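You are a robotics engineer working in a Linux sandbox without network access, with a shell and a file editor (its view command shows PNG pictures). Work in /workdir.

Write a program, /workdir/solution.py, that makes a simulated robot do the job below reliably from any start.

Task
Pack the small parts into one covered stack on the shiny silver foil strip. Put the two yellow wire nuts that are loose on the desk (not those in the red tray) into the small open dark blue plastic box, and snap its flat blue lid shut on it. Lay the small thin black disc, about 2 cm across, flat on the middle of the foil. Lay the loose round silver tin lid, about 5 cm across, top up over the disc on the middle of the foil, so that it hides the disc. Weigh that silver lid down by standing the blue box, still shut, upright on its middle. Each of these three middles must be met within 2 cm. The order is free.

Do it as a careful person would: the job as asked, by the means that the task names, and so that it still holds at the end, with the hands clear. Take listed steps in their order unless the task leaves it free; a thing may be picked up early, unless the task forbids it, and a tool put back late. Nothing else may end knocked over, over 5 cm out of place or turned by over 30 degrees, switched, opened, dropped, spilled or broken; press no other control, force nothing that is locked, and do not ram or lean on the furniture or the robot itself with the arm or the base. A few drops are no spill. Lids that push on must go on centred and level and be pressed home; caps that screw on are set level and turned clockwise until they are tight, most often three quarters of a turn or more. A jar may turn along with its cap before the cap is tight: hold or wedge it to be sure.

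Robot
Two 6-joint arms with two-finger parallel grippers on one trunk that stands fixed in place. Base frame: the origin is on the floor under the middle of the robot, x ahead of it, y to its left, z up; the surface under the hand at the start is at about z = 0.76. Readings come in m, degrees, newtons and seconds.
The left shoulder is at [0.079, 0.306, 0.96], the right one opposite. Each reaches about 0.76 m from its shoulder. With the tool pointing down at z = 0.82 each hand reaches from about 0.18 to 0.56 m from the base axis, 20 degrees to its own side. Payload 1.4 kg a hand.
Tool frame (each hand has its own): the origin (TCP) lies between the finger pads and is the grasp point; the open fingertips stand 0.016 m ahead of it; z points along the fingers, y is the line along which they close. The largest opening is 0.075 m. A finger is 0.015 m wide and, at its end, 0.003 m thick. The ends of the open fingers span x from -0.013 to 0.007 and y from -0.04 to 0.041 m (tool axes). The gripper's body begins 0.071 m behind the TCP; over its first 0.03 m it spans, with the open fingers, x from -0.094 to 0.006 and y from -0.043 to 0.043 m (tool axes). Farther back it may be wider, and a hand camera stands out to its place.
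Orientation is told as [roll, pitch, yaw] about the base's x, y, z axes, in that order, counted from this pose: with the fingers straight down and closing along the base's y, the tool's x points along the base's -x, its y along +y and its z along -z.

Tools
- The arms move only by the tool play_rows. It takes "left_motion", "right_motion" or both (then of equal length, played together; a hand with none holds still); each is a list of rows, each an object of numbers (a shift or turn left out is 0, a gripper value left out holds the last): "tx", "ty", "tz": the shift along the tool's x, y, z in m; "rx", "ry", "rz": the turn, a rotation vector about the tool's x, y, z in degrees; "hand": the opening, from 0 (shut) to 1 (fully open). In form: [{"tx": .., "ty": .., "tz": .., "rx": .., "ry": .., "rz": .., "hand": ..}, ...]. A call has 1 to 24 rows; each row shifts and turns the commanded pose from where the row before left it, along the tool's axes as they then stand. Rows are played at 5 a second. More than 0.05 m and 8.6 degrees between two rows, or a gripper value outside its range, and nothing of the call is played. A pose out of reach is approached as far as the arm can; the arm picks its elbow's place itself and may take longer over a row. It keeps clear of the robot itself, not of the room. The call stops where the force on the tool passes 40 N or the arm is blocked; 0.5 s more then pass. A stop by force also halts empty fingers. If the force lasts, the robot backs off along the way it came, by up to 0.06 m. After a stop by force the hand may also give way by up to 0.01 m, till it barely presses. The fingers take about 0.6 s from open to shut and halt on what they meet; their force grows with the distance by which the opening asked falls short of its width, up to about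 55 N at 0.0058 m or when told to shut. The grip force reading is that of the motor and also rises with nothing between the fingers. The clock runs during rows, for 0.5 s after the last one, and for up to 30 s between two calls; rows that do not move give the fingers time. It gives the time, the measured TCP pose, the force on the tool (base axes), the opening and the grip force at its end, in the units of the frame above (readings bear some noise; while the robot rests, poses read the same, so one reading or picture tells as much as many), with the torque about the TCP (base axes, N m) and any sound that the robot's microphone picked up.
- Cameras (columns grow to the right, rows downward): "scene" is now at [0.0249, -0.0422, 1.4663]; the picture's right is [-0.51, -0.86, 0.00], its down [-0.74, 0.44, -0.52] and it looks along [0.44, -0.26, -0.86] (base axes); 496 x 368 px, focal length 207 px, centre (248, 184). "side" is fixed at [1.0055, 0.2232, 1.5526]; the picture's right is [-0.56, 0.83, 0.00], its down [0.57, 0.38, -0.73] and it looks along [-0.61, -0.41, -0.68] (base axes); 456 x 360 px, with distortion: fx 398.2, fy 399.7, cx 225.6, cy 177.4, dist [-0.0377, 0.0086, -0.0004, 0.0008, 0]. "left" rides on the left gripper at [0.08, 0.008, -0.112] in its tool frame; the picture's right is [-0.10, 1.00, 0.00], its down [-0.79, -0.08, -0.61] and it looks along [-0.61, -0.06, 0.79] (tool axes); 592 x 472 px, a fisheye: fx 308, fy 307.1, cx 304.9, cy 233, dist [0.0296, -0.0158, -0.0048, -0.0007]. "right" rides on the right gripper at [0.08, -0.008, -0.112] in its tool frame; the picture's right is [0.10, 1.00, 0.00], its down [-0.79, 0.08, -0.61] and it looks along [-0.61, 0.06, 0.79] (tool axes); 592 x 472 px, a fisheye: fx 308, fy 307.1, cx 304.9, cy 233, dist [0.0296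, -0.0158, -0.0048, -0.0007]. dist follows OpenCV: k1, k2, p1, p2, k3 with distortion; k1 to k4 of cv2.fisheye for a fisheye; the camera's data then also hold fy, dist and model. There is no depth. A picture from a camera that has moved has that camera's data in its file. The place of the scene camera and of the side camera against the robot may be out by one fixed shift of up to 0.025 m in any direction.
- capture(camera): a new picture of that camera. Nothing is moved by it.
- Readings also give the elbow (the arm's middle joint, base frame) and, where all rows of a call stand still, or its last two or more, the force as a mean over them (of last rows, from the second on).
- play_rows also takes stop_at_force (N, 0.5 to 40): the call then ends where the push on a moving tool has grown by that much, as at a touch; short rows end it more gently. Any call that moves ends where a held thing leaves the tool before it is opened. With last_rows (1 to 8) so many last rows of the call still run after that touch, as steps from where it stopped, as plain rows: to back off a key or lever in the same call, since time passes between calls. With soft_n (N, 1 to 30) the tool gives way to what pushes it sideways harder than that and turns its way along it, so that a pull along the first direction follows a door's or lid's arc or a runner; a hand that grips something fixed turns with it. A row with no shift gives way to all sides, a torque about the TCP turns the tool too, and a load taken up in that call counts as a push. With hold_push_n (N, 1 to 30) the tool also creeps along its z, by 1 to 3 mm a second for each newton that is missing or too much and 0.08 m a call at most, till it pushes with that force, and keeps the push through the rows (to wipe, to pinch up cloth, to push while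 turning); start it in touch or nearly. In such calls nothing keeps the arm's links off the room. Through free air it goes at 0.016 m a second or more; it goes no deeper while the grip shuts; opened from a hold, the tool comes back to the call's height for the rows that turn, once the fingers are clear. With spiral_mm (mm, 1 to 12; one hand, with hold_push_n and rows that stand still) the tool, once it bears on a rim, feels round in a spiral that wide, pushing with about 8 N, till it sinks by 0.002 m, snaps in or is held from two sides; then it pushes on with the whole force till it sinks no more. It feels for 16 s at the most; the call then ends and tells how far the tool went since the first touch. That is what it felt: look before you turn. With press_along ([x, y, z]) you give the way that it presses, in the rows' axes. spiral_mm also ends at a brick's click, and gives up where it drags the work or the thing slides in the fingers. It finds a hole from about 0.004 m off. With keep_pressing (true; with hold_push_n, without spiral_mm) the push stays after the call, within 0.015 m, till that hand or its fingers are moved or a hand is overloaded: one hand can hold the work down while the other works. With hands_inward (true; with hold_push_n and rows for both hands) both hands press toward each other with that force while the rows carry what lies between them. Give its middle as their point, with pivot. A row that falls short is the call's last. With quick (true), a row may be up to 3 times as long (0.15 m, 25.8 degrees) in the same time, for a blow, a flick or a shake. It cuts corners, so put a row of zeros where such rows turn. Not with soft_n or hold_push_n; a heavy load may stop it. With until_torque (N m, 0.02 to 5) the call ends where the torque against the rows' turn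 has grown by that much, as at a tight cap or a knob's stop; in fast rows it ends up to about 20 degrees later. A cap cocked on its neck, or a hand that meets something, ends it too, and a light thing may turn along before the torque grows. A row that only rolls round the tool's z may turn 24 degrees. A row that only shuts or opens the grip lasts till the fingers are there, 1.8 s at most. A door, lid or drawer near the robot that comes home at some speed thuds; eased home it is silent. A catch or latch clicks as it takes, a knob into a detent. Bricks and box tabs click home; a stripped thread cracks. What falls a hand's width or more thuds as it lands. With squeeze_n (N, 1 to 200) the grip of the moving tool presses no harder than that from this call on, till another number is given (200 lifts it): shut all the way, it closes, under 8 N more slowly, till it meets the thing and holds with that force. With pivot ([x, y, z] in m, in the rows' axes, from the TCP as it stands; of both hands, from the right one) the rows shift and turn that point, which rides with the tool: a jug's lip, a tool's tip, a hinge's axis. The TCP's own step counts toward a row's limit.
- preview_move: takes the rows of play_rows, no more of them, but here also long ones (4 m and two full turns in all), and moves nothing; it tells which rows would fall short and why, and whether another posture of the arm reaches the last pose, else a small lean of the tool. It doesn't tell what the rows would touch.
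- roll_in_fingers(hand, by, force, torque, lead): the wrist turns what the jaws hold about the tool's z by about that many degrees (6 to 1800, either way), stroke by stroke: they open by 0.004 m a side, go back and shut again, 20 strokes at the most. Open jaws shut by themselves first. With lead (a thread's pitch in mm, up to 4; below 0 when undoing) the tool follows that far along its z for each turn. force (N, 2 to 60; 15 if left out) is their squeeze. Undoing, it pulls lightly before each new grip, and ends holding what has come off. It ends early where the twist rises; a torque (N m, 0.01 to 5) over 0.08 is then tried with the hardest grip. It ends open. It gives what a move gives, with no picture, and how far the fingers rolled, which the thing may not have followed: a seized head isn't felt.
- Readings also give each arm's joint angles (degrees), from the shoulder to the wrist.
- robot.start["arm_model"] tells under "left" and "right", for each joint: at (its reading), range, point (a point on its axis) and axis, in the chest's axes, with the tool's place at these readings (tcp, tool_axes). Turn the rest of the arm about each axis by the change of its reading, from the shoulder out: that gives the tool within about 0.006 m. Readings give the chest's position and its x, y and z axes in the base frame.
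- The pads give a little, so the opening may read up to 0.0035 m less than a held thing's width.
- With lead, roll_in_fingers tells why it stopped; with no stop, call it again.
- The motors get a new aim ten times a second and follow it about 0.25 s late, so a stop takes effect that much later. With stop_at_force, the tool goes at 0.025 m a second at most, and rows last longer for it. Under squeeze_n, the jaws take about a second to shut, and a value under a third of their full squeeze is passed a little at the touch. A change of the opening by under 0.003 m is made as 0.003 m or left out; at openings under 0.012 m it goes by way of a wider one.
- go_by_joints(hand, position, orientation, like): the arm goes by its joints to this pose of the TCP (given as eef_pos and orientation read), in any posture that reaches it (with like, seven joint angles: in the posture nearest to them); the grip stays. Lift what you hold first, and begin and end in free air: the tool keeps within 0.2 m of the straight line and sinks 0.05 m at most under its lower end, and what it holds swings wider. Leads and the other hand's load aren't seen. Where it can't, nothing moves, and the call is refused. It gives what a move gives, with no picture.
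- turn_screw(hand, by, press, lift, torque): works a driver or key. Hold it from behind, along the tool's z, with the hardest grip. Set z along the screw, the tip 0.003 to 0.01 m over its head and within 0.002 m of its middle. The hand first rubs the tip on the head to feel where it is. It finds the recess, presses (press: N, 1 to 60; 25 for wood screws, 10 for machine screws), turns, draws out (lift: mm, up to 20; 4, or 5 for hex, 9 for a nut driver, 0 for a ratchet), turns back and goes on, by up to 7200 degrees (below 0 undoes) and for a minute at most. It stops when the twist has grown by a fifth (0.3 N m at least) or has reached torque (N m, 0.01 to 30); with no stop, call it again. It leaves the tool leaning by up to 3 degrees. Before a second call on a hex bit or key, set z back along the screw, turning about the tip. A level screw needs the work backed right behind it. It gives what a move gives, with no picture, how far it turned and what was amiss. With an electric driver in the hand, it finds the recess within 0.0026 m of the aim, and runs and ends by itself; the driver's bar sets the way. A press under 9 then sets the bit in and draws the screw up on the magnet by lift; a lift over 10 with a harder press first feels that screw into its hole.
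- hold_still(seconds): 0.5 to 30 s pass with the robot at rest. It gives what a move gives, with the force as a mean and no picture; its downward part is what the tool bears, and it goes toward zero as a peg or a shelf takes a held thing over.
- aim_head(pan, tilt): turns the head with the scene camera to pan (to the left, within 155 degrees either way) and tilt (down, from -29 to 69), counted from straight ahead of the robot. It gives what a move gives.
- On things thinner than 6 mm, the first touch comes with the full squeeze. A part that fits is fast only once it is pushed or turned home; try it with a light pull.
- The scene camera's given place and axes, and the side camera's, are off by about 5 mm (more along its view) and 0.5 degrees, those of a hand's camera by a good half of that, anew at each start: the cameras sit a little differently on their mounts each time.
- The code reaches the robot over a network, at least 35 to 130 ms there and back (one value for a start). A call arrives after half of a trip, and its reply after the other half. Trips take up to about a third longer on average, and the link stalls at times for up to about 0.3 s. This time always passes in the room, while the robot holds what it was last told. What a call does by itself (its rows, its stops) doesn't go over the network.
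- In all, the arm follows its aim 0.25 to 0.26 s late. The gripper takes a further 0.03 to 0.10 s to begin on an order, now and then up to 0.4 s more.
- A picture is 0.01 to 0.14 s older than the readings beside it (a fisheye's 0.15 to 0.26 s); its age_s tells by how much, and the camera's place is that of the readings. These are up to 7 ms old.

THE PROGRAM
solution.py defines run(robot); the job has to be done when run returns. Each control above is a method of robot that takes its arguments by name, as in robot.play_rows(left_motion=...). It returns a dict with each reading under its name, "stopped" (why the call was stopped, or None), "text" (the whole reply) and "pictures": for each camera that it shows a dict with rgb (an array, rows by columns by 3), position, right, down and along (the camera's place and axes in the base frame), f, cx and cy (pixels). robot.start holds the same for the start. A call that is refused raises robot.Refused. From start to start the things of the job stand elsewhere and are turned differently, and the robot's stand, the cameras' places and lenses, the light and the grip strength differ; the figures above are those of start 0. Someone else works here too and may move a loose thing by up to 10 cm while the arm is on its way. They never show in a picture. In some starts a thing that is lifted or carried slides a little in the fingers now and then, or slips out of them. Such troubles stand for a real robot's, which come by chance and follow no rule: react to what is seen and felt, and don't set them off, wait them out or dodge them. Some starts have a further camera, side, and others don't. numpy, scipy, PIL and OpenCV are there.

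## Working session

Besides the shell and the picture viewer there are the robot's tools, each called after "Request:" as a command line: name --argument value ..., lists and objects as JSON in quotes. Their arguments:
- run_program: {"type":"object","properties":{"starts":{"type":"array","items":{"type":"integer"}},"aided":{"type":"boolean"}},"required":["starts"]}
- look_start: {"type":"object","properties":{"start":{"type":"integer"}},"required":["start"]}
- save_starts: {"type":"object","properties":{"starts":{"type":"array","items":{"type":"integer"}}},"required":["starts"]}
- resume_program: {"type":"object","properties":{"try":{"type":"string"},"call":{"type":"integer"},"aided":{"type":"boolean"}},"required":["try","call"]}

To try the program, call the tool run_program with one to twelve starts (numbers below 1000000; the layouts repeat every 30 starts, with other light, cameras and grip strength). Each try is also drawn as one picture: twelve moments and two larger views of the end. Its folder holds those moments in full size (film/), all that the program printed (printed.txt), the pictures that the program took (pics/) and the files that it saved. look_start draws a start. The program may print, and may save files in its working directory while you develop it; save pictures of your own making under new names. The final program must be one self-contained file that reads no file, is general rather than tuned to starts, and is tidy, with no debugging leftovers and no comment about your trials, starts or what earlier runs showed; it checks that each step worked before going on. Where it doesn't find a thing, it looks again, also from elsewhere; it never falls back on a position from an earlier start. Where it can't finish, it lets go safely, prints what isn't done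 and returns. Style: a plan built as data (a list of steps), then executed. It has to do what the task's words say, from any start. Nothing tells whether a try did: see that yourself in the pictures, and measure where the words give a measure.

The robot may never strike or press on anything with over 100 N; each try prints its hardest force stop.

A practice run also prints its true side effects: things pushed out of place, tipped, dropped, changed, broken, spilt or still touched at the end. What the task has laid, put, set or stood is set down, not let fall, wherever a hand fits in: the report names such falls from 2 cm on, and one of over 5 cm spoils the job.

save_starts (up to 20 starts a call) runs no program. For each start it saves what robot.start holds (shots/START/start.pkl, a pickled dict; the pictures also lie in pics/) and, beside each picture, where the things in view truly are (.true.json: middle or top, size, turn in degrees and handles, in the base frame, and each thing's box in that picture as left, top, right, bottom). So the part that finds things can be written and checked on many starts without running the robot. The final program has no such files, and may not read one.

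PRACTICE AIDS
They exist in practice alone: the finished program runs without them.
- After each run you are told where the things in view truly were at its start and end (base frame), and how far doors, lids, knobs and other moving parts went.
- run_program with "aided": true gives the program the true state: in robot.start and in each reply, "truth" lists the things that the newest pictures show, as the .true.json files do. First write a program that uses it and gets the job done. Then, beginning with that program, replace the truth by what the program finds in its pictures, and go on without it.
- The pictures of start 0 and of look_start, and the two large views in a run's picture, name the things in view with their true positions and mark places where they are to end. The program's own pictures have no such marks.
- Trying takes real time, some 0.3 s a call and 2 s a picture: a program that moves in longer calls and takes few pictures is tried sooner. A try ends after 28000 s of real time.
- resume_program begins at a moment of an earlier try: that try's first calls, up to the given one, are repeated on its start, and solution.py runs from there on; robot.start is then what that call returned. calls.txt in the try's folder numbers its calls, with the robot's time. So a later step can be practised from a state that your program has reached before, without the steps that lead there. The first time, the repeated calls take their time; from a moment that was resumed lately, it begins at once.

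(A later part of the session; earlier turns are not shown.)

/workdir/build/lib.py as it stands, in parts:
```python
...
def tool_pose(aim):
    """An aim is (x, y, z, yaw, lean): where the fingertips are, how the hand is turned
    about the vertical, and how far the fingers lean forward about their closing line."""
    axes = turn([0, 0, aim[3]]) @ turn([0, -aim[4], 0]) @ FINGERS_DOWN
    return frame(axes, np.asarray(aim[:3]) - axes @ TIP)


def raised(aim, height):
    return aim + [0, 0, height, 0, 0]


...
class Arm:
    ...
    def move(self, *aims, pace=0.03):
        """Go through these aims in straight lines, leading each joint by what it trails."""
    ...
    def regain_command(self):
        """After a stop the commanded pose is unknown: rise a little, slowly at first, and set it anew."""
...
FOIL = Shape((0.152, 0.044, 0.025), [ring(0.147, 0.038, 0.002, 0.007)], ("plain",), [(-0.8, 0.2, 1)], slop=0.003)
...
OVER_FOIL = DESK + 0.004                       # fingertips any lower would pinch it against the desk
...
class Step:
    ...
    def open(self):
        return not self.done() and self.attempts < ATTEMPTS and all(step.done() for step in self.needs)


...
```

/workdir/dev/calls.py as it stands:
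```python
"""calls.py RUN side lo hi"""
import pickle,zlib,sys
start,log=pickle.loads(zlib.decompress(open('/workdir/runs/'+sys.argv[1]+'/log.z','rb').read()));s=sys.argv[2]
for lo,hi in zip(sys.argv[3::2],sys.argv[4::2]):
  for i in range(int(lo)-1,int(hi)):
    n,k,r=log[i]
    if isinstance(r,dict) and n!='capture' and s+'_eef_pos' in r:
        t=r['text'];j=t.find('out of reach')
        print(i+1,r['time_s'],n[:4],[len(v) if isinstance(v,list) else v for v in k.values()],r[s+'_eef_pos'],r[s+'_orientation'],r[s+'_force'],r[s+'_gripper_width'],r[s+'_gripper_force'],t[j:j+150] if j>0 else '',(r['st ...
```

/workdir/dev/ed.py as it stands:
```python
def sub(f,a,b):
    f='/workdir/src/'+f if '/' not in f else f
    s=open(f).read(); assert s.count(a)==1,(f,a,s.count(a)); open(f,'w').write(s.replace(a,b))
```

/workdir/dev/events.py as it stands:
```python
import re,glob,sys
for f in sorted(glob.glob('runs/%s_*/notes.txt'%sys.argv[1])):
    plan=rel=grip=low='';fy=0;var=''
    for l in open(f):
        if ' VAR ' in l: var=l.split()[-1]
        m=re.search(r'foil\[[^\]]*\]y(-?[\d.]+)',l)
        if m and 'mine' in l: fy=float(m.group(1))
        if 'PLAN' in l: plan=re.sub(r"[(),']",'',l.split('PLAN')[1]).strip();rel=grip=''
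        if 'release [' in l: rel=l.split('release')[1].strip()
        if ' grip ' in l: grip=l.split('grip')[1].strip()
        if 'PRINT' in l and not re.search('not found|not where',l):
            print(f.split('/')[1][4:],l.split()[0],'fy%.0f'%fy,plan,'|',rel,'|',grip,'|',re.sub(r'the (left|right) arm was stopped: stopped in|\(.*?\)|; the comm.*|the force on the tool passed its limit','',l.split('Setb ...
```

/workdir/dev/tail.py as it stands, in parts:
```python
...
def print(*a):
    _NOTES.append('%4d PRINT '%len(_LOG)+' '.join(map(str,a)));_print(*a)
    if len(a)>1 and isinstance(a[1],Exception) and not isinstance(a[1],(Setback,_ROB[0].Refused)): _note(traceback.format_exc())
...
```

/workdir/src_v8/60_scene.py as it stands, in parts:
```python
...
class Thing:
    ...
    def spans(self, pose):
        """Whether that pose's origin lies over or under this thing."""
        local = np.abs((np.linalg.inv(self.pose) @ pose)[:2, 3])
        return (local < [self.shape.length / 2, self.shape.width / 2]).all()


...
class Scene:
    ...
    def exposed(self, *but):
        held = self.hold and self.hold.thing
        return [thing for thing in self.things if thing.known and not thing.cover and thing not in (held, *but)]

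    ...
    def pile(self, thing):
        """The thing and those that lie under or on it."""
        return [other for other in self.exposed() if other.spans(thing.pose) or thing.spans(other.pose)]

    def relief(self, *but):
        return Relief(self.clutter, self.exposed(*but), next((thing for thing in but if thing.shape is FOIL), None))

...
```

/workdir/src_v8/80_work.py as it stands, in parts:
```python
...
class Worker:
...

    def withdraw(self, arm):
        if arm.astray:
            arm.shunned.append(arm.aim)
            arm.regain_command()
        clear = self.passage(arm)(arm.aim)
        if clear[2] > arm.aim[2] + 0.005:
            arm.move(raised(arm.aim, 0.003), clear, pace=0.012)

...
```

Request:
run_program --starts '[0,18,24,29,25,13]' --aided true

```text
start 0: the program ran to its end; ended at 1348 s after 869 calls; force stops 4, the hardest at 40 N; side effects: none; picture: runs/037_start0/film.png
truly, at the start (base frame, m): yellow wire nut middle [0.392, 0.072, 0.769], turned -41.0 degrees; blue pill box middle [0.376, -0.158, 0.781], turned -135.0 degrees; yellow wire nut middle [0.291, -0.127, 0.769], turned -74.0 degrees; lens cap middle [0.326, -0.078, 0.763], turned -115.0 degrees; antistatic bag middle [0.208, -0.123, 0.767], its own corners [[0.245, -0.056, 0.761], [0.144, -0.163, 0.76], [0.171, -0.188, 0.771], [0.271, -0.083, 0.774]], 100% lying open; wide screw tin lid middle [0.29, -0.021, 0.765], turned -135.0 degrees; blue pill box lid middle [0.24, -0.212, 0.763], turned -135.0 degrees; extension cord middle [0.314, -0.408, 0.766]; screw bag middle [0.413, -0.287, 0.765], its own corners [[0.37, -0.264, 0.765], [0.389, -0.33, 0.764], [0.453, -0.31, 0.765], [0.434, -0.246, 0.766]], 100% lying open; mounting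 screw middle [0.41, -0.3, 0.762], turned -27.0 degrees; mounting screw middle [0.413, -0.29, 0.763], turned -32.0 degrees; mounting screw middle [0.417, -0.28, 0.763], turned -39.0 degrees; long screwdriver middle [0.427, -0.385, 0.771], turned 22.0 degrees; clamp strap middle [0.467, -0.313, 0.785], slid to 0.0001 (shut 0.002, open 0.0); white dimmer knob middle [0.508, -0.259, 0.814], turned to -0.0 degrees (shut 0.0, open 300.0); wire stripper middle [0.421, -0.422, 0.765], turned 23.0 degrees
truly, at the end (base frame, m): yellow wire nut middle [0.392, 0.072, 0.769], turned -41.0 degrees; blue pill box middle [0.376, -0.158, 0.781], turned -135.0 degrees; yellow wire nut middle [0.291, -0.127, 0.769], turned -74.0 degrees; lens cap middle [0.191, -0.117, 0.765], turned 61.0 degrees; antistatic bag middle [0.203, -0.119, 0.765], its own corners [[0.242, -0.055, 0.773], [0.135, -0.15, 0.768], [0.161, -0.18, 0.769], [0.267, -0.086, 0.776]], 100% lying open; wide screw tin lid middle [0.319, -0.021, 0.765], turned -62.0 degrees; extension cord middle [0.314, -0.408, 0.766]; long screwdriver middle [0.427, -0.385, 0.771], turned 22.0 degrees; extension cord middle [0.189, -0.476, 0.764]; wire stripper middle [0.421, -0.422, 0.765], turned 23.0 degrees; wire stripper handle middle [0.408, -0.449, 0.765], turned to 0.0 degrees (shut 0.0, open 18.0); spinner wheel middle [0.408, -0.501, 0.767], turned to -0.0 degrees (shut 0.0, open 360.0); fidget spinner middle [0.408, -0.501, 0.767], turned -31.0 degrees; screw bag middle [0.413, -0.287, 0.765], its own corners [[0.37, -0.264, 0.765], [0.389, -0.33, 0.764], [0.453, -0.31, 0.765], [0.434, -0.246, 0.766]], 100% lying open; blue wire spool middle [0.407, -0.551, 0.78], turned -135.0 degrees; cord label card middle [0.361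, -0.564, 0.76], its own corners [[0.361, -0.515, 0.76], [0.311, -0.558, 0.76], [0.36, -0.614, 0.76], [0.41, -0.57, 0.76]], 100% lying open
truly, parts that move: clamp strap slides from 2 (shut) to 0 (open) mm: 0.1 at the start, 0.1 to 0.1 on the way, 0.1 at the end; white dimmer knob turns from 0 (shut) to 300 (open) degrees: -0 at the start, -0 to -0 on the way, -0 at the end; wire stripper handle turns from 0 (shut) to 18 (open) degrees: 0 at the start, 0 to 0 on the way, 0 at the end; spinner wheel turns from 0 (shut) to 360 (open) degrees: -0 at the start, -0 to -0 on the way, -0 at the end; second plate screw turns from 1080 (shut) to 0 (open) degrees: 1080 at the start, 1080 to 1080 on the way, 1080 at the end; first plate screw turns from 1080 (shut) to 0 (open) degrees: 1080 at the start, 1080 to 1080 on the way, 1080 at the end; near clamp screw turns from 720 (shut) to 0 (open) degrees: 0 at the start, 0 to 0 on the way, 0 at the end; far clamp screw turns from 720 (shut) to 0 (open) degrees: 0 at the start, 0 to 0 on the way, 0 at the end

start 18: the program ran to its end; ended at 1284 s after 896 calls; force stops 0; side effects: none; picture: runs/037_start18/film.png
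truly, at the start (base frame, m): yellow wire nut middle [0.299, 0.12, 0.769], turned -27.0 degrees; blue pill box middle [0.335, -0.021, 0.781], turned -90.0 degrees; yellow wire nut middle [0.314, 0.055, 0.769], turned -18.0 degrees; lens cap middle [0.301, 0.182, 0.763], turned 76.0 degrees; antistatic bag middle [0.234, -0.09, 0.767], its own corners [[0.213, -0.016, 0.761], [0.217, -0.164, 0.76], [0.254, -0.162, 0.771], [0.25, -0.017, 0.774]], 100% lying open; wide screw tin lid middle [0.22, 0.04, 0.765], turned -90.0 degrees; wide screw tin middle [0.277, 0.286, 0.779], turned -151.0 degrees; blue pill box lid middle [0.32, -0.13, 0.763], turned -90.0 degrees; black patch cable middle [0.433, 0.341, 0.763]; desk display middle [0.516, 0.295, 0.81], turned -34.0 degrees; plastic vial middle [0.513, 0.209, 0.764], turned -86.0 degrees; loyalty card middle [0.474, 0.114, 0.76], turned -101.0 degrees; screw bag middle [0.495, -0.061, 0.765], its own corners [[0.448, -0.075, 0.765], [0.509, -0.108, 0.764], [0.54, -0.049, 0.765], [0.481, -0.017, 0.766]], 100% lying open; patch cable plug middle [0.561, 0.221, 0.763], turned 86.0 degrees; narrow screw tin lid middle [0.25, 0.5, 0.793], turned -90.0 degrees; white dimmer knob middle [0.542, 0.026, 0.814], turned to -0.0 degrees (shut 0.0, open 300.0)
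truly, at the end (base frame, m): yellow wire nut middle [0.299, 0.12, 0.769], turned -27.0 degrees; blue pill box middle [0.335, -0.021, 0.781], turned -90.0 degrees; yellow wire nut middle [0.326, 0.052, 0.765], turned -147.0 degrees; lens cap middle [0.222, -0.07, 0.764], turned 95.0 degrees; antistatic bag middle [0.218, -0.077, 0.764], its own corners [[0.196, -0.004, 0.767], [0.201, -0.151, 0.765], [0.24, -0.147, 0.765], [0.236, -0.006, 0.765]], 100% lying open; wide screw tin lid middle [0.401, 0.038, 0.765], turned 73.0 degrees; narrow screw tin lid middle [0.25, 0.5, 0.793], turned -90.0 degrees; wide screw tin middle [0.277, 0.286, 0.779], turned -151.0 degrees; narrow screw tin middle [0.25, 0.5, 0.777], turned -90.0 degrees; black patch cable middle [0.433, 0.341, 0.763]; extension cord middle [0.47, -0.353, 0.764]; desk display middle [0.516, 0.295, 0.81], turned -34.0 degrees; patch cable plug middle [0.441, 0.575, 0.763], turned 165.0 degrees; extension cord socket middle [0.542, -0.443, 0.772], turned 20.0 degrees; blue pill box lid middle [0.32, -0.13, 0.763], turned -90.0 degrees; string light bundle middle [0.496, -0.612, 0.782], turned -78.0 degrees
truly, parts that move: white dimmer knob turns from 0 (shut) to 300 (open) degrees: -0 at the start, -0 to -0 on the way, -0 at the end; clamp strap slides from 2 (shut) to 0 (open) mm: 0.1 at the start, 0.1 to 0.1 on the way, 0.1 at the end; near clamp screw turns from 720 (shut) to 0 (open) degrees: 0 at the start, 0 to 0 on the way, 0 at the end; second plate screw turns from 1080 (shut) to 0 (open) degrees: 1080 at the start, 1080 to 1080 on the way, 1080 at the end; first plate screw turns from 1080 (shut) to 0 (open) degrees: 1080 at the start, 1080 to 1080 on the way, 1080 at the end

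start 24: the program ran to its end; ended at 1242 s after 908 calls; force stops 0; side effects: none; picture: runs/037_start24/film.png
truly, at the start (base frame, m): yellow wire nut middle [0.239, 0.171, 0.769], turned -32.0 degrees; blue pill box middle [0.318, -0.041, 0.781], turned -90.0 degrees; yellow wire nut middle [0.362, 0.017, 0.769], turned 45.0 degrees; lens cap middle [0.285, 0.116, 0.763], turned -78.0 degrees; antistatic bag middle [0.234, -0.14, 0.767], its own corners [[0.213, -0.066, 0.761], [0.217, -0.214, 0.76], [0.254, -0.212, 0.771], [0.25, -0.067, 0.774]], 100% lying open; wide screw tin lid middle [0.22, -0.01, 0.765], turned -90.0 degrees; blue pill box lid middle [0.32, -0.18, 0.763], turned -90.0 degrees; screw bag middle [0.495, -0.111, 0.765], its own corners [[0.448, -0.125, 0.765], [0.509, -0.158, 0.764], [0.54, -0.099, 0.765], [0.481, -0.067, 0.766]], 100% lying open; mounting screw middle [0.502, -0.122, 0.762], turned 18.0 degrees; black patch cable middle [0.433, 0.291, 0.763]; wide screw tin middle [0.311, 0.372, 0.779], turned -109.0 degrees; white dimmer knob middle [0.542, -0.024, 0.814], turned to -0.0 degrees (shut 0.0, open 300.0); white dimmer middle [0.542, -0.024, 0.793], turned -82.0 degrees; loyalty card middle [0.474, 0.064, 0.76], turned -101.0 degrees; desk display middle [0.516, 0.245, 0.81], turned -34.0 degrees; clamp strap middle [0.552, -0.091, 0.785], slid to 0.0001 (shut 0.002, open 0.0)
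truly, at the end (base frame, m): yellow wire nut middle [0.239, 0.171, 0.769], turned -32.0 degrees; blue pill box middle [0.318, -0.041, 0.781], turned -90.0 degrees; yellow wire nut middle [0.362, 0.017, 0.769], turned 45.0 degrees; lens cap middle [0.233, -0.147, 0.765], turned -124.0 degrees; antistatic bag middle [0.237, -0.149, 0.764], its own corners [[0.223, -0.073, 0.767], [0.208, -0.219, 0.763], [0.247, -0.223, 0.767], [0.262, -0.078, 0.767]], 100% lying open; wide screw tin lid middle [0.303, 0.052, 0.765], turned -165.0 degrees; narrow screw tin lid middle [0.25, 0.45, 0.793], turned -90.0 degrees; narrow screw tin middle [0.25, 0.45, 0.777], turned -90.0 degrees; wide screw tin middle [0.311, 0.372, 0.779], turned -109.0 degrees; extension cord middle [0.47, -0.403, 0.764]; black patch cable middle [0.433, 0.291, 0.763]; patch cable plug middle [0.441, 0.525, 0.763], turned 165.0 degrees; blue pill box lid middle [0.32, -0.18, 0.763], turned -90.0 degrees; extension cord middle [0.51, -0.266, 0.766]; extension cord socket middle [0.542, -0.493, 0.772], turned 20.0 degrees; desk display middle [0.516, 0.245, 0.81], turned -34.0 degrees
truly, parts that move: white dimmer knob turns from 0 (shut) to 300 (open) degrees: -0 at the start, -0 to -0 on the way, -0 at the end; clamp strap slides from 2 (shut) to 0 (open) mm: 0.1 at the start, 0.1 to 0.1 on the way, 0.1 at the end; second plate screw turns from 1080 (shut) to 0 (open) degrees: 1080 at the start, 1080 to 1080 on the way, 1080 at the end; near clamp screw turns from 720 (shut) to 0 (open) degrees: 0 at the start, 0 to 0 on the way, 0 at the end; first plate screw turns from 1080 (shut) to 0 (open) degrees: 1080 at the start, 1080 to 1080 on the way, 1080 at the end

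start 29: the program ran to its end; ended at 1351 s after 940 calls; force stops 1, the hardest at 40 N; side effects: none; picture: runs/037_start29/film.png
truly, at the start (base frame, m): yellow wire nut middle [0.571, 0.047, 0.769], turned -92.0 degrees; blue pill box middle [0.31, -0.078, 0.781], turned -135.0 degrees; yellow wire nut middle [0.452, 0.011, 0.769], turned -127.0 degrees; lens cap middle [0.323, -0.158, 0.763], turned -40.0 degrees; antistatic bag middle [0.208, -0.123, 0.767], its own corners [[0.245, -0.056, 0.761], [0.144, -0.163, 0.76], [0.171, -0.188, 0.771], [0.271, -0.083, 0.774]], 100% lying open; wide screw tin lid middle [0.29, -0.021, 0.765], turned -135.0 degrees; blue pill box lid middle [0.24, -0.212, 0.763], turned -135.0 degrees; screw bag middle [0.413, -0.287, 0.765], its own corners [[0.37, -0.264, 0.765], [0.389, -0.33, 0.764], [0.453, -0.31, 0.765], [0.434, -0.246, 0.766]], 100% lying open; extension cord middle [0.314, -0.408, 0.766]; long screwdriver middle [0.427, -0.385, 0.771], turned 22.0 degrees; clamp strap middle [0.467, -0.313, 0.785], slid to 0.0001 (shut 0.002, open 0.0); white dimmer knob middle [0.508, -0.259, 0.814], turned to -0.0 degrees (shut 0.0, open 300.0); white dimmer middle [0.508, -0.259, 0.793], turned -127.0 degrees; wire stripper middle [0.421, -0.422, 0.765], turned 23.0 degrees; white metal box middle [0.503, -0.265, 0.78], turned -127.0 degrees; wire stripper handle middle [0.408, -0.449, 0.765], turned to 0.0 degrees (shut 0.0, open 18.0)
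truly, at the end (base frame, m): yellow wire nut middle [0.571, 0.047, 0.769], turned -92.0 degrees; blue pill box middle [0.31, -0.078, 0.781], turned -135.0 degrees; yellow wire nut middle [0.452, 0.011, 0.769], turned -127.0 degrees; lens cap middle [0.214, -0.116, 0.765], turned -42.0 degrees; antistatic bag middle [0.208, -0.122, 0.764], its own corners [[0.224, -0.047, 0.769], [0.156, -0.177, 0.772], [0.191, -0.194, 0.77], [0.258, -0.067, 0.766]], 100% lying open; wide screw tin lid middle [0.318, 0.022, 0.765], turned -8.0 degrees; extension cord middle [0.314, -0.408, 0.766]; long screwdriver middle [0.427, -0.385, 0.771], turned 22.0 degrees; extension cord middle [0.189, -0.476, 0.764]; wire stripper middle [0.421, -0.422, 0.765], turned 23.0 degrees; wire stripper handle middle [0.408, -0.449, 0.765], turned to 0.0 degrees (shut 0.0, open 18.0); spinner wheel middle [0.408, -0.501, 0.767], turned to -0.0 degrees (shut 0.0, open 360.0); fidget spinner middle [0.408, -0.501, 0.767], turned -31.0 degrees; screw bag middle [0.413, -0.287, 0.765], its own corners [[0.37, -0.264, 0.765], [0.389, -0.33, 0.764], [0.453, -0.31, 0.765], [0.434, -0.246, 0.766]], 100% lying open; blue wire spool middle [0.407, -0.551, 0.78], turned -135.0 degrees; cord label card middle [0.361, -0.564, 0.76], its own corners [[0.361, -0.515, 0.76], [0.311, -0.558, 0.76], [0.36, -0.614, 0.76], [0.41, -0.57, 0.76]], 100% lying open
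truly, parts that move: clamp strap slides from 2 (shut) to 0 (open) mm: 0.1 at the start, 0.1 to 0.1 on the way, 0.1 at the end; white dimmer knob turns from 0 (shut) to 300 (open) degrees: -0 at the start, -0 to -0 on the way, -0 at the end; wire stripper handle turns from 0 (shut) to 18 (open) degrees: 0 at the start, 0 to 0 on the way, 0 at the end; spinner wheel turns from 0 (shut) to 360 (open) degrees: -0 at the start, -0 to -0 on the way, -0 at the end; second plate screw turns from 1080 (shut) to 0 (open) degrees: 1080 at the start, 1080 to 1080 on the way, 1080 at the end; first plate screw turns from 1080 (shut) to 0 (open) degrees: 1080 at the start, 1080 to 1080 on the way, 1080 at the end; near clamp screw turns from 720 (shut) to 0 (open) degrees: 0 at the start, 0 to 0 on the way, 0 at the end; far clamp screw turns from 720 (shut) to 0 (open) degrees: 0 at the start, 0 to 0 on the way, 0 at the end

start 25: the program ran to its end; ended at 1245 s after 855 calls; force stops 0; side effects: none; picture: runs/037_start25/film.png
truly, at the start (base frame, m): yellow wire nut middle [0.326, 0.087, 0.769], turned -168.0 degrees; blue pill box middle [0.361, -0.063, 0.781], turned -90.0 degrees; yellow wire nut middle [0.297, 0.113, 0.769], turned -122.0 degrees; lens cap middle [0.251, 0.101, 0.763], turned 106.0 degrees; antistatic bag middle [0.234, -0.14, 0.767], its own corners [[0.213, -0.066, 0.761], [0.217, -0.214, 0.76], [0.254, -0.212, 0.771], [0.25, -0.067, 0.774]], 100% lying open; wide screw tin lid middle [0.22, -0.01, 0.765], turned -90.0 degrees; blue pill box lid middle [0.32, -0.18, 0.763], turned -90.0 degrees; loyalty card middle [0.474, 0.064, 0.76], turned -101.0 degrees; screw bag middle [0.495, -0.111, 0.765], its own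 corners [[0.448, -0.125, 0.765], [0.509, -0.158, 0.764], [0.54, -0.099, 0.765], [0.481, -0.067, 0.766]], 100% lying open; mounting screw middle [0.497, -0.113, 0.763], turned 13.0 degrees; mounting screw middle [0.502, -0.122, 0.762], turned 18.0 degrees; wide screw tin middle [0.359, 0.323, 0.779], turned -178.0 degrees; plastic vial middle [0.513, 0.158, 0.764], turned -86.0 degrees; white dimmer knob middle [0.542, -0.024, 0.814], turned to -0.0 degrees (shut 0.0, open 300.0); black patch cable middle [0.433, 0.291, 0.763]; desk display middle [0.516, 0.245, 0.81], turned -34.0 degrees
truly, at the end (base frame, m): yellow wire nut middle [0.326, 0.087, 0.769], turned -168.0 degrees; blue pill box middle [0.361, -0.063, 0.781], turned -90.0 degrees; yellow wire nut middle [0.297, 0.113, 0.769], turned -122.0 degrees; lens cap middle [0.234, -0.157, 0.765], turned 86.0 degrees; antistatic bag middle [0.233, -0.157, 0.764], its own corners [[0.21, -0.085, 0.765], [0.218, -0.231, 0.769], [0.257, -0.226, 0.767], [0.249, -0.087, 0.768]], 100% lying open; wide screw tin lid middle [0.296, 0.016, 0.765], turned 31.0 degrees; narrow screw tin lid middle [0.25, 0.45, 0.793], turned -90.0 degrees; narrow screw tin middle [0.25, 0.45, 0.777], turned -90.0 degrees; wide screw tin middle [0.359, 0.323, 0.779], turned -178.0 degrees; black patch cable middle [0.433, 0.291, 0.763]; extension cord middle [0.47, -0.403, 0.764]; patch cable plug middle [0.441, 0.525, 0.763], turned 165.0 degrees; blue pill box lid middle [0.32, -0.18, 0.763], turned -90.0 degrees; desk display middle [0.516, 0.245, 0.81], turned -34.0 degrees; extension cord middle [0.51, -0.266, 0.766]; extension cord socket middle [0.542, -0.494, 0.772], turned 20.0 degrees
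truly, parts that move: white dimmer knob turns from 0 (shut) to 300 (open) degrees: -0 at the start, -0 to -0 on the way, -0 at the end; clamp strap slides from 2 (shut) to 0 (open) mm: 0.1 at the start, 0.1 to 0.1 on the way, 0.1 at the end; second plate screw turns from 1080 (shut) to 0 (open) degrees: 1080 at the start, 1080 to 1080 on the way, 1080 at the end; near clamp screw turns from 720 (shut) to 0 (open) degrees: 0 at the start, 0 to 0 on the way, 0 at the end; first plate screw turns from 1080 (shut) to 0 (open) degrees: 1080 at the start, 1080 to 1080 on the way, 1080 at the end

start 13: the program ran to its end; ended at 1207 s after 772 calls; force stops 3, the hardest at 40 N; side effects: none; picture: runs/037_start13/film.png
truly, at the start (base frame, m): yellow wire nut middle [0.421, 0.11, 0.769], turned 53.0 degrees; blue pill box middle [0.317, -0.071, 0.781], turned -135.0 degrees; yellow wire nut middle [0.334, 0.004, 0.769], turned 61.0 degrees; lens cap middle [0.431, -0.003, 0.763], turned 141.0 degrees; antistatic bag middle [0.208, -0.123, 0.767], its own corners [[0.245, -0.056, 0.761], [0.144, -0.163, 0.76], [0.171, -0.188, 0.771], [0.271, -0.083, 0.774]], 100% lying open; wide screw tin lid middle [0.29, -0.021, 0.765], turned -135.0 degrees; screw bag middle [0.413, -0.287, 0.765], its own corners [[0.37, -0.264, 0.765], [0.389, -0.33, 0.764], [0.453, -0.31, 0.765], [0.434, -0.246, 0.766]], 100% lying open; mounting screw middle [0.413, -0.29, 0.763], turned -32.0 degrees; mounting screw middle [0.417, -0.28, 0.763], turned -39.0 degrees; blue pill box lid middle [0.24, -0.212, 0.763], turned -135.0 degrees; white dimmer knob middle [0.508, -0.259, 0.814], turned to -0.0 degrees (shut 0.0, open 300.0); clamp strap middle [0.467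, -0.313, 0.785], slid to 0.0001 (shut 0.002, open 0.0); long screwdriver middle [0.428, -0.385, 0.771], turned 22.0 degrees; white dimmer middle [0.508, -0.259, 0.793], turned -127.0 degrees; extension cord middle [0.314, -0.408, 0.766]; white metal box middle [0.503, -0.265, 0.78], turned -127.0 degrees
truly, at the end (base frame, m): yellow wire nut middle [0.421, 0.11, 0.769], turned 53.0 degrees; blue pill box middle [0.317, -0.071, 0.781], turned -135.0 degrees; yellow wire nut middle [0.334, 0.004, 0.769], turned 61.0 degrees; lens cap middle [0.207, -0.161, 0.763], turned -11.0 degrees; antistatic bag middle [0.203, -0.14, 0.767], its own corners [[0.247, -0.079, 0.774], [0.135, -0.169, 0.776], [0.159, -0.199, 0.768], [0.27, -0.11, 0.766]], 100% lying open; wide screw tin lid middle [0.4, -0.018, 0.765], turned 25.0 degrees; extension cord middle [0.314, -0.408, 0.766]; extension cord middle [0.189, -0.476, 0.764]; long screwdriver middle [0.428, -0.385, 0.771], turned 22.0 degrees; wire stripper middle [0.421, -0.422, 0.765], turned 23.0 degrees; wire stripper handle middle [0.408, -0.449, 0.765], turned to 0.0 degrees (shut 0.0, open 18.0); spinner wheel middle [0.408, -0.501, 0.767], turned to -0.0 degrees (shut 0.0, open 360.0); fidget spinner middle [0.408, -0.501, 0.767], turned -31.0 degrees; extension cord socket middle [0.176, -0.591, 0.772], turned -25.0 degrees; blue wire spool middle [0.407, -0.551, 0.78], turned -135.0 degrees; cord label card middle [0.361, -0.564, 0.76], its own corners [[0.361, -0.515, 0.76], [0.312, -0.558, 0.76], [0.36, -0.614, 0.76], [0.41, -0.57, 0.76]], 100% lying open
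truly, parts that move: white dimmer knob turns from 0 (shut) to 300 (open) degrees: -0 at the start, -0 to -0 on the way, -0 at the end; clamp strap slides from 2 (shut) to 0 (open) mm: 0.1 at the start, 0.1 to 0.1 on the way, 0.1 at the end; wire stripper handle turns from 0 (shut) to 18 (open) degrees: 0 at the start, 0 to 0 on the way, 0 at the end; spinner wheel turns from 0 (shut) to 360 (open) degrees: -0 at the start, -0 to -0 on the way, -0 at the end; second plate screw turns from 1080 (shut) to 0 (open) degrees: 1080 at the start, 1080 to 1080 on the way, 1080 at the end; first plate screw turns from 1080 (shut) to 0 (open) degrees: 1080 at the start, 1080 to 1080 on the way, 1080 at the end; near clamp screw turns from 720 (shut) to 0 (open) degrees: 0 at the start, 0 to 0 on the way, 0 at the end; far clamp screw turns from 720 (shut) to 0 (open) degrees: 0 at the start, 0 to 0 on the way, 0 at the end
```

```bash
cd /workdir; python3 dev/events.py 037 | cut -c1-200; grep -c LIFT runs/037_*/notes.txt; grep -n "truth" runs/037_start18/notes.txt | grep -o "^[0-9]*: *[0-9]*\|wire nut\[3[12][0-9] [45][0-9] 76[0-9]\]" | paste -sd' ' | sed 's/ \([0-9]*:\)/\n\1/g' | grep nut | awk '{k=$4$5$6; if(k!=p)print; p=k}'
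```

```text
start0 110 fy44 tin lid Over right [290 -21 762][45 -12] 0.051 0.8 | [205 -123 765][29 -12] 4.1 | 0 -> 0.0491 | row 6 : the held thing left the tool
start0 201 fy47 tin lid OnDesk right [218 -118 763][-45 -12] 0.051 2.3 |  | 0 -> 0.0497 | row 1 :  at 40 N
start0 329 fy45 tin lid Over right [317 1 762][90 -12] 0.051 1.0 | [211 -123 765][-45 -12] 2.3 | 0.059 -> 0.0588 | row 6 :  at 40 N
start0 356 fy47 tin lid OnDesk right [227 -123 762][0 0] 0.051 4.5 |  |  | the hand has met something on its way down
start0 484 fy48 tin lid OnDesk right [212 -117 763][45 -12] 0.051 1.8 |  | 0 -> 0.0494 | row 4 :  at 40 N
start13 210 fy48 tin lid Over right [405 -5 762][120 -12] 0.051 1.2 | [217 -131 767][-42 -12] 1.3 | 0.059 -> 0.0587 | row 6 :  at 40 N
start13 320 fy41 tin lid OnDesk right [399 0 761][75 0] 0.051 0.2 |  |  | the tin lid has moved
start13 611 fy39 tin lid OnDesk right [211 -131 763][30 -12] 0.051 2.2 |  | 0 -> 0.0492 | row 6 :  at 40 N
start18 868 fy92 tin lid OnDesk left [219 -72 762][0 0] 0.051 0.4 |  |  | the hand has met something on its way down
start25 82 fy0 black disc OnTop right [252 104 761][30 0] 0.022 0.2 |  | 0.042 -> 0.0426 | the fingers missed the black disc
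start25 194 fy92 tin lid OnDesk right [238 -134 762][0 0] 0.051 0.2 |  |  | the hand has met something on its way down
start29 325 fy48 tin lid Over right [321 20 762][0 -12] 0.051 1.1 | [208 -124 765][-43 -12] 2.3 | 0.059 -> 0.0593 | row 6 :  at 40 N
start29 531 fy54 tin lid Over right [320 19 762][0 -12] 0.051 1.1 |  |  | the tin lid has moved
runs/037_start0/notes.txt:19
runs/037_start13/notes.txt:12
runs/037_start18/notes.txt:17
runs/037_start24/notes.txt:19
runs/037_start25/notes.txt:18
runs/037_start29/notes.txt:19
13:  76 wire nut[314 55 769]
179: 340 wire nut[326 52 765]
```

```bash
cd /workdir; sed -n 160,182p runs/037_start18/notes.txt | cut -c1-260; echo; grep -B12 -A3 "^ 329 !!" runs/037_start0/notes.txt | grep -v "mine\|truth" | cut -c1-200; cd dev; python3 calls.py 037_start0 right 325 331; python3 calls.py 037_start13 right 206 212;python3 calls.py 037_start29 right 321 327
```

```text
 307      truth wire nut[299 120 769]y-27.0t0 pill box[335 -21 781]y-90.0t0 wire nut[314 55 769]y-18.0t0 lens cap[233 -87 765]y108.0t3 atic bag[231 -83 764]yNonetNone  tin lid[265 -83 795]y-81.0t1  box lid[320 -130 763]y-90.0t0
 307      mine  disc[233.7 -86.3 761.0]y-13.2 nut[298.6 121.7 760.0]y0.0 nut[314.0 56.6 760.0]y0.0 foil[230.3 -81.5 760.0]y91.5 hold [-2.8 0.0 17.3][-127.2 -127.2 0.4]
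 308 release [232 -83 765][2 0] 0.4
 313 lowered err [1.2 -0.7 2.8] [0.03 0.20] F [-2.5, 4.6, 3.4]
 314 grip 0.059 -> 0.0593
 318 look left [233 -84 820][2 0] slack [-0.2 0.2 0.1] [0.00 0.00 0.01] lid:0.73 first:0.97 second:0.98 foil:0.93
 318      truth wire nut[299 120 769]y-27.0t0 pill box[335 -21 781]y-90.0t0 wire nut[314 55 769]y-18.0t0 lens cap[233 -86 764]y105.0t1 atic bag[230 -83 762]yNonetNone  tin lid[231 -82 765]y-79.0t0  box lid[320 -130 763]y-90.0t0
 318      mine  lid[232.3 -82.3 761.0]y91.5 nut[299.1 121.8 760.0]y0.0 nut[314.4 56.4 760.0]y0.0 foil[228.9 -81.7 760.0]y91.6 
 319 grip 0.071 -> 0.0714
 321 PLAN tin lid OnDesk ('left', '[232 -82 762][0 0]', 0.051, 0.4)
 321 LIFT tin lid
 324 look left [232 -82 820][0 0] slack [-0.2 0.0 0.2] [0.00 -0.01 -0.01] lid:0.93 lid:0.79 first:0.97 second:0.96 foil:0.93
 324      truth wire nut[299 120 769]y-27.0t0 pill box[335 -21 781]y-90.0t0 wire nut[314 55 769]y-18.0t0 lens cap[233 -86 764]y105.0t1 atic bag[230 -83 762]yNonetNone  tin lid[231 -82 765]y-79.0t0  box lid[320 -130 763]y-90.0t0
 324      mine  lid[321.7 -128.5 760.0]y90.5 lid[232.3 -82.3 761.0]y91.5 nut[298.8 121.4 760.0]y0.0 nut[314.3 56.3 760.0]y0.0 foil[228.9 -81.7 760.0]y91.6 
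 329 lowered err [-0.2 0.3 1.5] [-0.01 -0.05] F [-3.0, 4.5, 1.5]
 330 grip 0 -> 0.049
 332 release [400 39 761][-60 -0] 0.1
 336 grip 0.059 -> 0.0589
 340 look left [234 -86 820][-33 0] slack [-0.0 -0.1 0.0] [-0.00 -0.03 0.03] box:0.87 lid:0.93 lid:0.88 disc:0.87 second:0.27? foil:0.94
 340      truth wire nut[299 120 769]y-27.0t0 pill box[335 -21 781]y-90.0t0 wire nut[326 52 765]y-147.0t96 lens cap[232 -84 765]y104.0t4 atic bag[229 -81 764]yNonetNone  tin lid[402 32 765]y-137.0t0  box lid[320 -130 763]y-90.0t0
 340      mine  box[335.4 -19.6 760.0]y90.0 lid[321.1 -128.4 760.0]y90.6 lid[401.3 34.5 760.0]y29.8 disc[232.5 -82.8 761.0]y-13.2 foil[228.2 -80.7 760.0]y91.4 
 341 grip 0.075 -> 0.0749
 344 look left [342 45 870][-22 0] slack [-0.2 -0.1 0.1] [0.01 0.02 -0.03] box:0.78 lid:0.9 lid:0.98 disc:0.97 first:0.98 foil:0.97

 314 look right [317 1 821][90 -12] slack [0.1 -0.4 0.1] [-0.04 -0.02 -0.09] lid:0.97 disc:0.97 foil:0.97
 316 lowered err [0.4 1.4 0.5] [0.07 0.43] F [-0.4, -0.5, 2.1]
 317 grip 0 -> 0.0499
 318 release [209 -124 765][-45 -12] 2.3
 323 look right [253 -164 779][-45 -12] slack [-0.1 0.0 -0.0] [0.02 0.00 0.02] disc:0.96 second:0.97 foil:0.85
 324 release [211 -123 765][-45 -12] 2.3
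 327 lowered err [0.6 -0.1 0.5] [0.13 -0.09] F [0.8, -0.4, 2.4]
 328 grip 0.059 -> 0.0588
 329 !! play_rows stopped in row 6 (right hand): the force on the tool passed its limit at 40 N (the readings are from after the stop); the commanded pose is now the measured one None
 329 PRINT Setback: the right arm was stopped: stopped in row 6 (right hand): the force on the tool passed its limit at 40 N (the readings are from after the stop); the commanded pose is now the measu
 332 grip 0.071 -> 0.0707
 334 PLAN tin lid OnDesk ('right', '[213 -124 763][-45 -12]', 0.051, 3.8)
325 526.2 play [3] [0.255, -0.1653, 0.8155] [0.5, 13.0, -40.7] [-2.4, -1.3, -1.4] 0.0499 16.3   
326 527.9 play [5] [0.2133, -0.1242, 0.8158] [0.0, 13.0, -40.7] [3.9, 0.0, -2.1] 0.0499 16.8   
327 530.4 play [9] [0.2095, -0.1233, 0.782] [-0.2, 13.4, -40.8] [0.8, -0.4, 2.4] 0.0499 16.5   
328 531.4 play [1] [0.2098, -0.1234, 0.7819] [-0.1, 13.4, -40.9] [0.7, -0.3, 2.2] 0.0588 0.0   
329 533.6 play [6] [0.2083, -0.1264, 0.7996] [-1.8, 13.9, -41.2] [1.5, 1.4, 0.0] 0.0588 0.1  stopped in row 6 (ri 
330 538.5 play [21] [0.2052, -0.1298, 0.8363] [-3.7, 14.6, -41.8] [-1.0, 0.6, -1.9] 0.0588 0.0   
331 539.3 go_b ['right', 3, 3, 7] [0.2054, -0.1293, 0.8365] [-3.6, 14.6, -41.7] [-0.8, 0.7, -0.2] 0.0588 0.1   
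206 328.7 play [2] [0.2748, -0.1993, 0.8022] [-5.1, 14.0, -43.4] [1.9, 0.9, -3.4] 0.0498 19.4   
207 330.6 play [6] [0.2182, -0.1457, 0.8137] [-5.0, 12.5, -44.2] [3.3, 0.6, -0.5] 0.0498 19.8   
208 333.0 play [9] [0.2164, -0.1468, 0.7795] [-5.4, 12.7, -44.6] [0.2, -0.2, 2.5] 0.0498 20.1   
209 334.0 play [1] [0.2165, -0.1464, 0.7791] [-5.2, 12.6, -44.5] [0.5, 0.0, 2.9] 0.0587 0.1   
210 336.1 play [6] [0.2123, -0.1497, 0.7982] [-7.5, 13.2, -44.9] [2.5, 0.6, -0.4] 0.0587 0.1  stopped in row 6 (ri 
211 341.0 play [21] [0.2056, -0.1527, 0.8346] [-9.3, 13.8, -45.3] [0.5, 0.1, -1.5] 0.0587 0.0   
212 341.8 go_b ['right', 3, 3, 7] [0.2059, -0.1526, 0.8348] [-9.2, 13.7, -45.2] [-0.8, -0.5, -0.4] 0.0587 0.1   
321 465.9 play [2] [0.265, -0.1779, 0.8011] [-1.4, 11.4, -43.9] [0.0, 0.7, -2.4] 0.0495 16.9   
322 467.7 play [6] [0.2115, -0.1217, 0.8158] [-0.5, 11.3, -43.7] [5.0, 0.5, -2.5] 0.0495 17.0   
323 470.1 play [9] [0.2071, -0.1211, 0.7798] [-0.6, 11.2, -43.7] [-0.2, 0.2, 1.7] 0.0491 16.5   
324 471.0 play [1] [0.2069, -0.1211, 0.7798] [-0.6, 11.2, -43.7] [0.1, -0.8, 1.6] 0.0593 0.1   
325 472.9 play [6] [0.2075, -0.1257, 0.7981] [-2.9, 11.9, -43.9] [1.9, 1.3, 0.5] 0.0593 0.1  stopped in row 6 (ri 
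326 477.7 play [21] [0.2055, -0.1304, 0.8348] [-5.0, 12.5, -44.3] [0.3, 1.2, -2.3] 0.0593 0.0   
327 478.5 go_b ['right', 3, 3, 7] [0.205, -0.1301, 0.8347] [-5.0, 12.5, -44.3] [-0.1, 0.5, -0.2] 0.0593 0.0   
```

```bash
cd /workdir; cat > /tmp/x.py <<'EOF'
import re,sys
for run,call in (('037_start0',329),('037_start13',210),('037_start29',325),('033_start29',274),('033_start13',120)):
    L=open(f'runs/{run}/notes.txt').read().split('\n')
    T=[l for l in L if ' truth ' in l]
    b=[l for l in T if int(l[:4])<call][-1];a=[l for l in T if int(l[:4])>call][0]
    f=lambda l:l[:5]+' '.join(re.findall(r'(?:cap|bag|tin lid)\[[^\]]*\]\S*',l))
    print(run,call,[l for l in L if ' release ' in l and int(l[:4] or 0)<call][-1]);print('  ',f(b));print('  ',f(a))
EOF
python3 /tmp/x.py; cd dev; python3 - <<'EOF'
import pickle,zlib
start,log=pickle.loads(zlib.decompress(open('/workdir/runs/037_start29/log.z','rb').read()))
n,k,r=log[324]
for row in k['right_motion']: print({a:round(b,4) for a,b in row.items()})
print(r['text'][:900])
print(log[323][2]['right_joint angles'],log[324][2]['right_joint angles'],log[325][2]['right_joint angles'])
print(start['arm_model']['right']['range'])
EOF
# how often that stance was used w/o a stop
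cd /workdir; grep -h -A6 "release \[2[01][0-9] -1[0-9][0-9] 76[0-9]\]\[-4[0-9] -12\]" runs/03[4-7]_*/notes.txt | grep -c "grip 0.059"
```

```text
037_start0 329  324 release [211 -123 765][-45 -12] 2.3
    323 cap[215 -126 764]y-31.0t3 bag[208 -124 764]yNonetNone tin lid[257 -168 783]y-52.0t0
    338 cap[225 -117 764]y53.0t1 bag[212 -121 763]yNonetNone tin lid[227 -125 765]y-45.0t1
037_start13 210  205 release [217 -131 767][-42 -12] 1.3
    204 cap[215 -139 764]y81.0t5 bag[210 -136 765]yNonetNone tin lid[276 -194 784]y-84.0t1
    218 cap[212 -149 764]y84.0t0 bag[211 -135 763]yNonetNone tin lid[219 -141 765]y-83.0t1
037_start29 325  320 release [208 -124 765][-43 -12] 2.3
    319 cap[208 -121 765]y-40.0t4 bag[207 -124 764]yNonetNone tin lid[267 -176 782]y57.0t0
    334 cap[213 -117 764]y-37.0t0 bag[207 -124 762]yNonetNone tin lid[209 -125 765]y59.0t1
033_start29 274  270 release [206 -122 764][13 0] 1.2
    269 cap[200 -122 765]y23.0t8 bag[206 -121 763]yNonetNone tin lid[231 -115 802]y-140.0t0
    283 cap[198 -124 764]y20.0t2 bag[206 -121 762]yNonetNone tin lid[206 -120 765]y-140.0t0
033_start13 120  113 release [211 -115 762][15 0] 1.5
    112 cap[209 -122 765]y-159.0t3 bag[210 -123 764]yNonetNone tin lid[237 -117 802]y-61.0t0
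    129 cap[208 -112 764]y-173.0t1 bag[209 -122 762]yNonetNone tin lid[205 -119 765]y-61.0t0
{'tx': -0.0024, 'ty': 0.0052, 'tz': -0.0097, 'rx': -1.3648, 'ry': -0.2726, 'rz': -0.2224}
{'tx': 0.0007, 'ty': 0.0011, 'tz': -0.0108, 'rx': -0.0107, 'ry': -0.0615, 'rz': -0.0053}
{'tx': 0.0008, 'ty': 0.0009, 'tz': -0.0108, 'rx': 0.0148, 'ry': -0.0494, 'rz': -0.0003}
{'tx': 0.0008, 'ty': 0.0009, 'tz': -0.0108, 'rx': 0.0173, 'ry': -0.0555, 'rz': -0.0003}
{'tx': 0.0008, 'ty': 0.0009, 'tz': -0.0108, 'rx': 0.0155, 'ry': -0.0488, 'rz': -0.0002}
{'tx': 0.0008, 'ty': 0.0009, 'tz': -0.0108, 'rx': 0.0157, 'ry': -0.0458, 'rz': -0.0003}
time_s: 472.9
left_eef_pos: [0.2695, 0.4013, 0.9763]
left_orientation: [0.4, -0.1, 0.2]
left_force: [-1.3, -0.3, 0.0]
left_moment: [-0.01, -0.04, 0.0]
left_gripper_width: 0.0749
left_gripper_force: 0.0
left_joint angles: [-21.7, 0.0, 0.0, 105.4, 74.4, 90.3, -21.4]
left_elbow: [0.0791, 0.3069, 1.224]
right_eef_pos: [0.2075, -0.1257, 0.7981]
right_orientation: [-2.9, 11.9, -43.9]
right_force: [1.9, 1.3, 0.5]
right_moment: [0.03, -0.08, -0.02]
right_gripper_width: 0.0593
right_gripper_force: 0.1
right_joint angles: [31.3, 14.6, 0.0, 138.1, 33.2, 79.3, 74.3]
right_elbow: [0.134, -0.2549, 1.2149]
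right joints allow a turn about the tool's z of: [10.0, -100.0]
chest position: [-0.0001, 0.0, 0.9601]
chest axes: [[1.0, 0.0, 0.0], [0.0, 1.0, 0.0], [0.0, 0.0, 1.0]]
head pan, tilt: [-23.6, 54.2]
stops so far: 1, the hardest at 40 N
stopped in row 6 (right hand): the force on the tool passed its lim
[32.3, 16.8, 0.0, 141.1, 25.4, 79.3, 75.6] [31.3, 14.6, 0.0, 138.1, 33.2, 79.3, 74.3] [30.5, 9.1, 0.0, 134.2, 44.9, 79.3, 73.5]
[[-148.0, 173.0], [-88.0, 118.0], [0.0, 0.0], [2.0, 175.0], [-88.0, 88.0], [2.0, 178.0], [-118.0, 118.0]]
31
```

```bash
cd /workdir/dev; python3 calls.py 037_start18 left 330 339; python3 - <<'EOF'
import pickle,zlib,numpy as np
from scipy.spatial.transform import Rotation as R
start,log=pickle.loads(zlib.decompress(open('/workdir/runs/037_start18/log.z','rb').read()))
prev=None
for i in range(329,339):
    n,k,r=log[i]
    if n=='play_rows' and 'left_motion' in k and prev is not None and 'tx' in k['left_motion'][0]:
        A=R.from_euler('xyz',prev['left_orientation'],degrees=True).as_matrix()@np.diag([-1,1,-1.]);p=np.array(prev['left_eef_pos']);out=[]
        for row in k['left_motion']:
            p=p+A@[row['tx'],row['ty'],row['tz']];A=A@R.from_rotvec([row['rx'],row['ry'],row['rz']],degrees=True).as_matrix()
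            out.append(tuple(int(x) for x in (p+A@[-.003,0,.016])*1000))
        print(i+1,out if len(out)<19 else out[-2:])
    if 'left_eef_pos' in r: prev=r
EOF
```

```text
330 474.6 play [1, 20] [0.2314, -0.0762, 0.7804] [1.2, 2.2, -1.5] [2.5, -4.9, 1.3] 0.049 16.3   
331 479.1 play [19] [0.2292, -0.074, 0.7944] [1.8, 2.6, -1.8] [0.0, -0.1, -3.8] 0.049 16.3   
333 480.4 play [3] [0.2319, -0.0747, 0.811] [1.6, 2.4, -1.4] [-0.2, -1.3, -2.0] 0.049 15.4   
334 485.2 play [21] [0.4019, 0.0422, 0.7896] [-1.9, 1.7, -61.6] [-1.7, 1.7, 1.6] 0.0486 16.6   
335 486.8 play [5] [0.4011, 0.0437, 0.7831] [-1.8, 1.8, -61.7] [-1.6, 0.4, 4.4] 0.0486 17.1   
336 487.8 play [1] [0.4001, 0.0448, 0.7775] [-2.0, 2.3, -61.7] [-0.4, -1.0, 2.5] 0.0589 0.1   
337 489.6 play [6] [0.4022, 0.0435, 0.8311] [-2.4, 2.4, -61.7] [-0.1, 0.0, -1.7] 0.0589 0.1   
338 492.9 play [13] [0.2346, -0.0773, 0.8369] [-0.5, 2.5, -34.7] [-2.7, 5.8, 0.2] 0.0589 0.1   
339 493.9 hold [0.5] [0.2346, -0.0774, 0.8369] [-0.5, 2.5, -34.7] [-2.3, 5.3, 0.6] 0.0589 0.1   
331 [(235, -78, 793), (235, -78, 794)]
333 [(234, -72, 781), (234, -72, 787), (234, -72, 793)]
334 [(398, 45, 777), (397, 45, 759)]
335 [(407, 38, 779), (404, 40, 769), (403, 41, 766), (403, 41, 763), (403, 40, 760)]
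337 [(403, 39, 771), (404, 38, 784), (404, 38, 796), (404, 39, 807), (404, 39, 818), (404, 39, 829)]
338 [(385, 29, 813), (371, 19, 813), (357, 9, 813), (343, 0, 814), (329, -10, 814), (315, -20, 814), (301, -30, 814), (287, -40, 815), (274, -50, 815), (259, -59, 812), (245, -68, 810), (231, -78, 810), (231, -78, 810)]
```

```bash
cd /workdir; cat > /tmp/e.py <<'EOF'
import sys; sys.path.insert(0,'/workdir/dev')
from ed import sub
sub('80_work.py','''    def withdraw(self, arm):
        if arm.astray:
            arm.shunned.append(arm.aim)
            arm.regain_command()
        clear''','''    def come_free(self, arm):
        """Rise slowly after a stop, or from the foil, which can cling to the fingers."""
        if arm.astray:
            arm.shunned.append(arm.aim)
            arm.regain_command()
        elif arm.aim[2] < OVER_FOIL + 0.008 and self.scene.over_foil(tool_pose(arm.aim)):
            arm.move(raised(arm.aim, 0.022), pace=0.0012)

    def withdraw(self, arm):
        self.come_free(arm)
        clear''')
sub('80_work.py','''        if arm.astray:
            self.withdraw(arm)
        elif any(other.shape is FOIL for other in self.scene.pile(thing)):
            arm.move(raised(aim, 0.022), pace=0.0012)      # slowly, in case the foil clings
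''','''        self.come_free(arm)
''')
sub('60_scene.py','''    def relief(self, *but):''','''    def over_foil(self, pose):
        return any(thing.shape is FOIL and thing.spans(pose) for thing in self.exposed())

    def relief(self, *but):''')
EOF
python3 /tmp/e.py; ./mk.sh dev/tail.py dev/cycle2.py; python3 dev/tinstat.py 037 | tail -8; python3 dev/tinstat.py 034 035 | tail -4
```

```text
1930 solution.py
037_start13 0 513   ang  -90 lean -12 disc [0. 0.]      tin [-9. -2.]  foil [0. 0.]    off  5.1  1.4 tilt 1 z 765 -0.3 0.2 -0.3
037_start13 0 557   ang   90 lean -12 disc [-1. -1.]    tin [-8. -0.]  foil [0. 0.]    off  4.0  2.2 tilt 1 z 765 -0.2 1.0 0.8
037_start13 0 601   ang  -90 lean -12 disc [-1. -1.]    tin [-8. -2.]  foil [0. 0.]    off  4.0  1.4 tilt 1 z 765 1.0 0.2 0.4
037_start13 0 647   ang   90 lean -12 disc [0. 0.]      tin [-8. -1.]  foil [0. 0.]    off  4.1  1.0 tilt 1 z 765 0.2 0.2 0.4
037_start13 0 703   ang  -90 lean -12 disc [-1.  1.]    tin [-8. -2.]  foil [-1.  1.]  off  5.0  2.0 tilt 4 z 765 -0.5 -1.0 0.7
037_start13 0 747   ang  -90 lean -12 disc [ 5. -7.]    tin [-9. -4.]  foil [-2.  1.]  off 12.2  5.1 tilt 4 z 765 -0.0 -1.0 -0.2
037_start29 0 116   ang  -90 lean -12 disc [0. 0.]      tin [1. 1.]    foil [0. 0.]    off  4.0  0.0 tilt 4 z 765 0.7 -0.6 0.1
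037_start29 0 162   ang   90 lean -12 disc [ 6. -2.]    tin [1. 1.]    foil [0. 0.]    off  7.8  1.0 tilt 4 z 765 0.2 -0.3 0.4
034_start29 90 163  ang   90 lean -12 disc [-1.  1.]    tin [2. 3.]    foil [0. 0.]    off  3.6  2.0 tilt 3 z 765 -0.3 0.1 -0.1
034_start29 90 344  ang   90 lean -12 disc [-1. -1.]    tin [2. 4.]    foil [-1.  1.]  off  1.4  4.2 tilt 3 z 765 -0.9 0.8 0.8
034_start29 90 649  ang  -90 lean -12 disc [0. 0.]      tin [1. 1.]    foil [0. 0.]    off  8.1  4.1 tilt 1 z 764 0.8 -0.4 0.3
034_start29 90 793  ang  -90 lean -12 disc [1. 1.]      tin [-1.  1.]  foil [0. 0.]    off  2.8  1.4 tilt 3 z 765 0.8 -0.0 0.2
```

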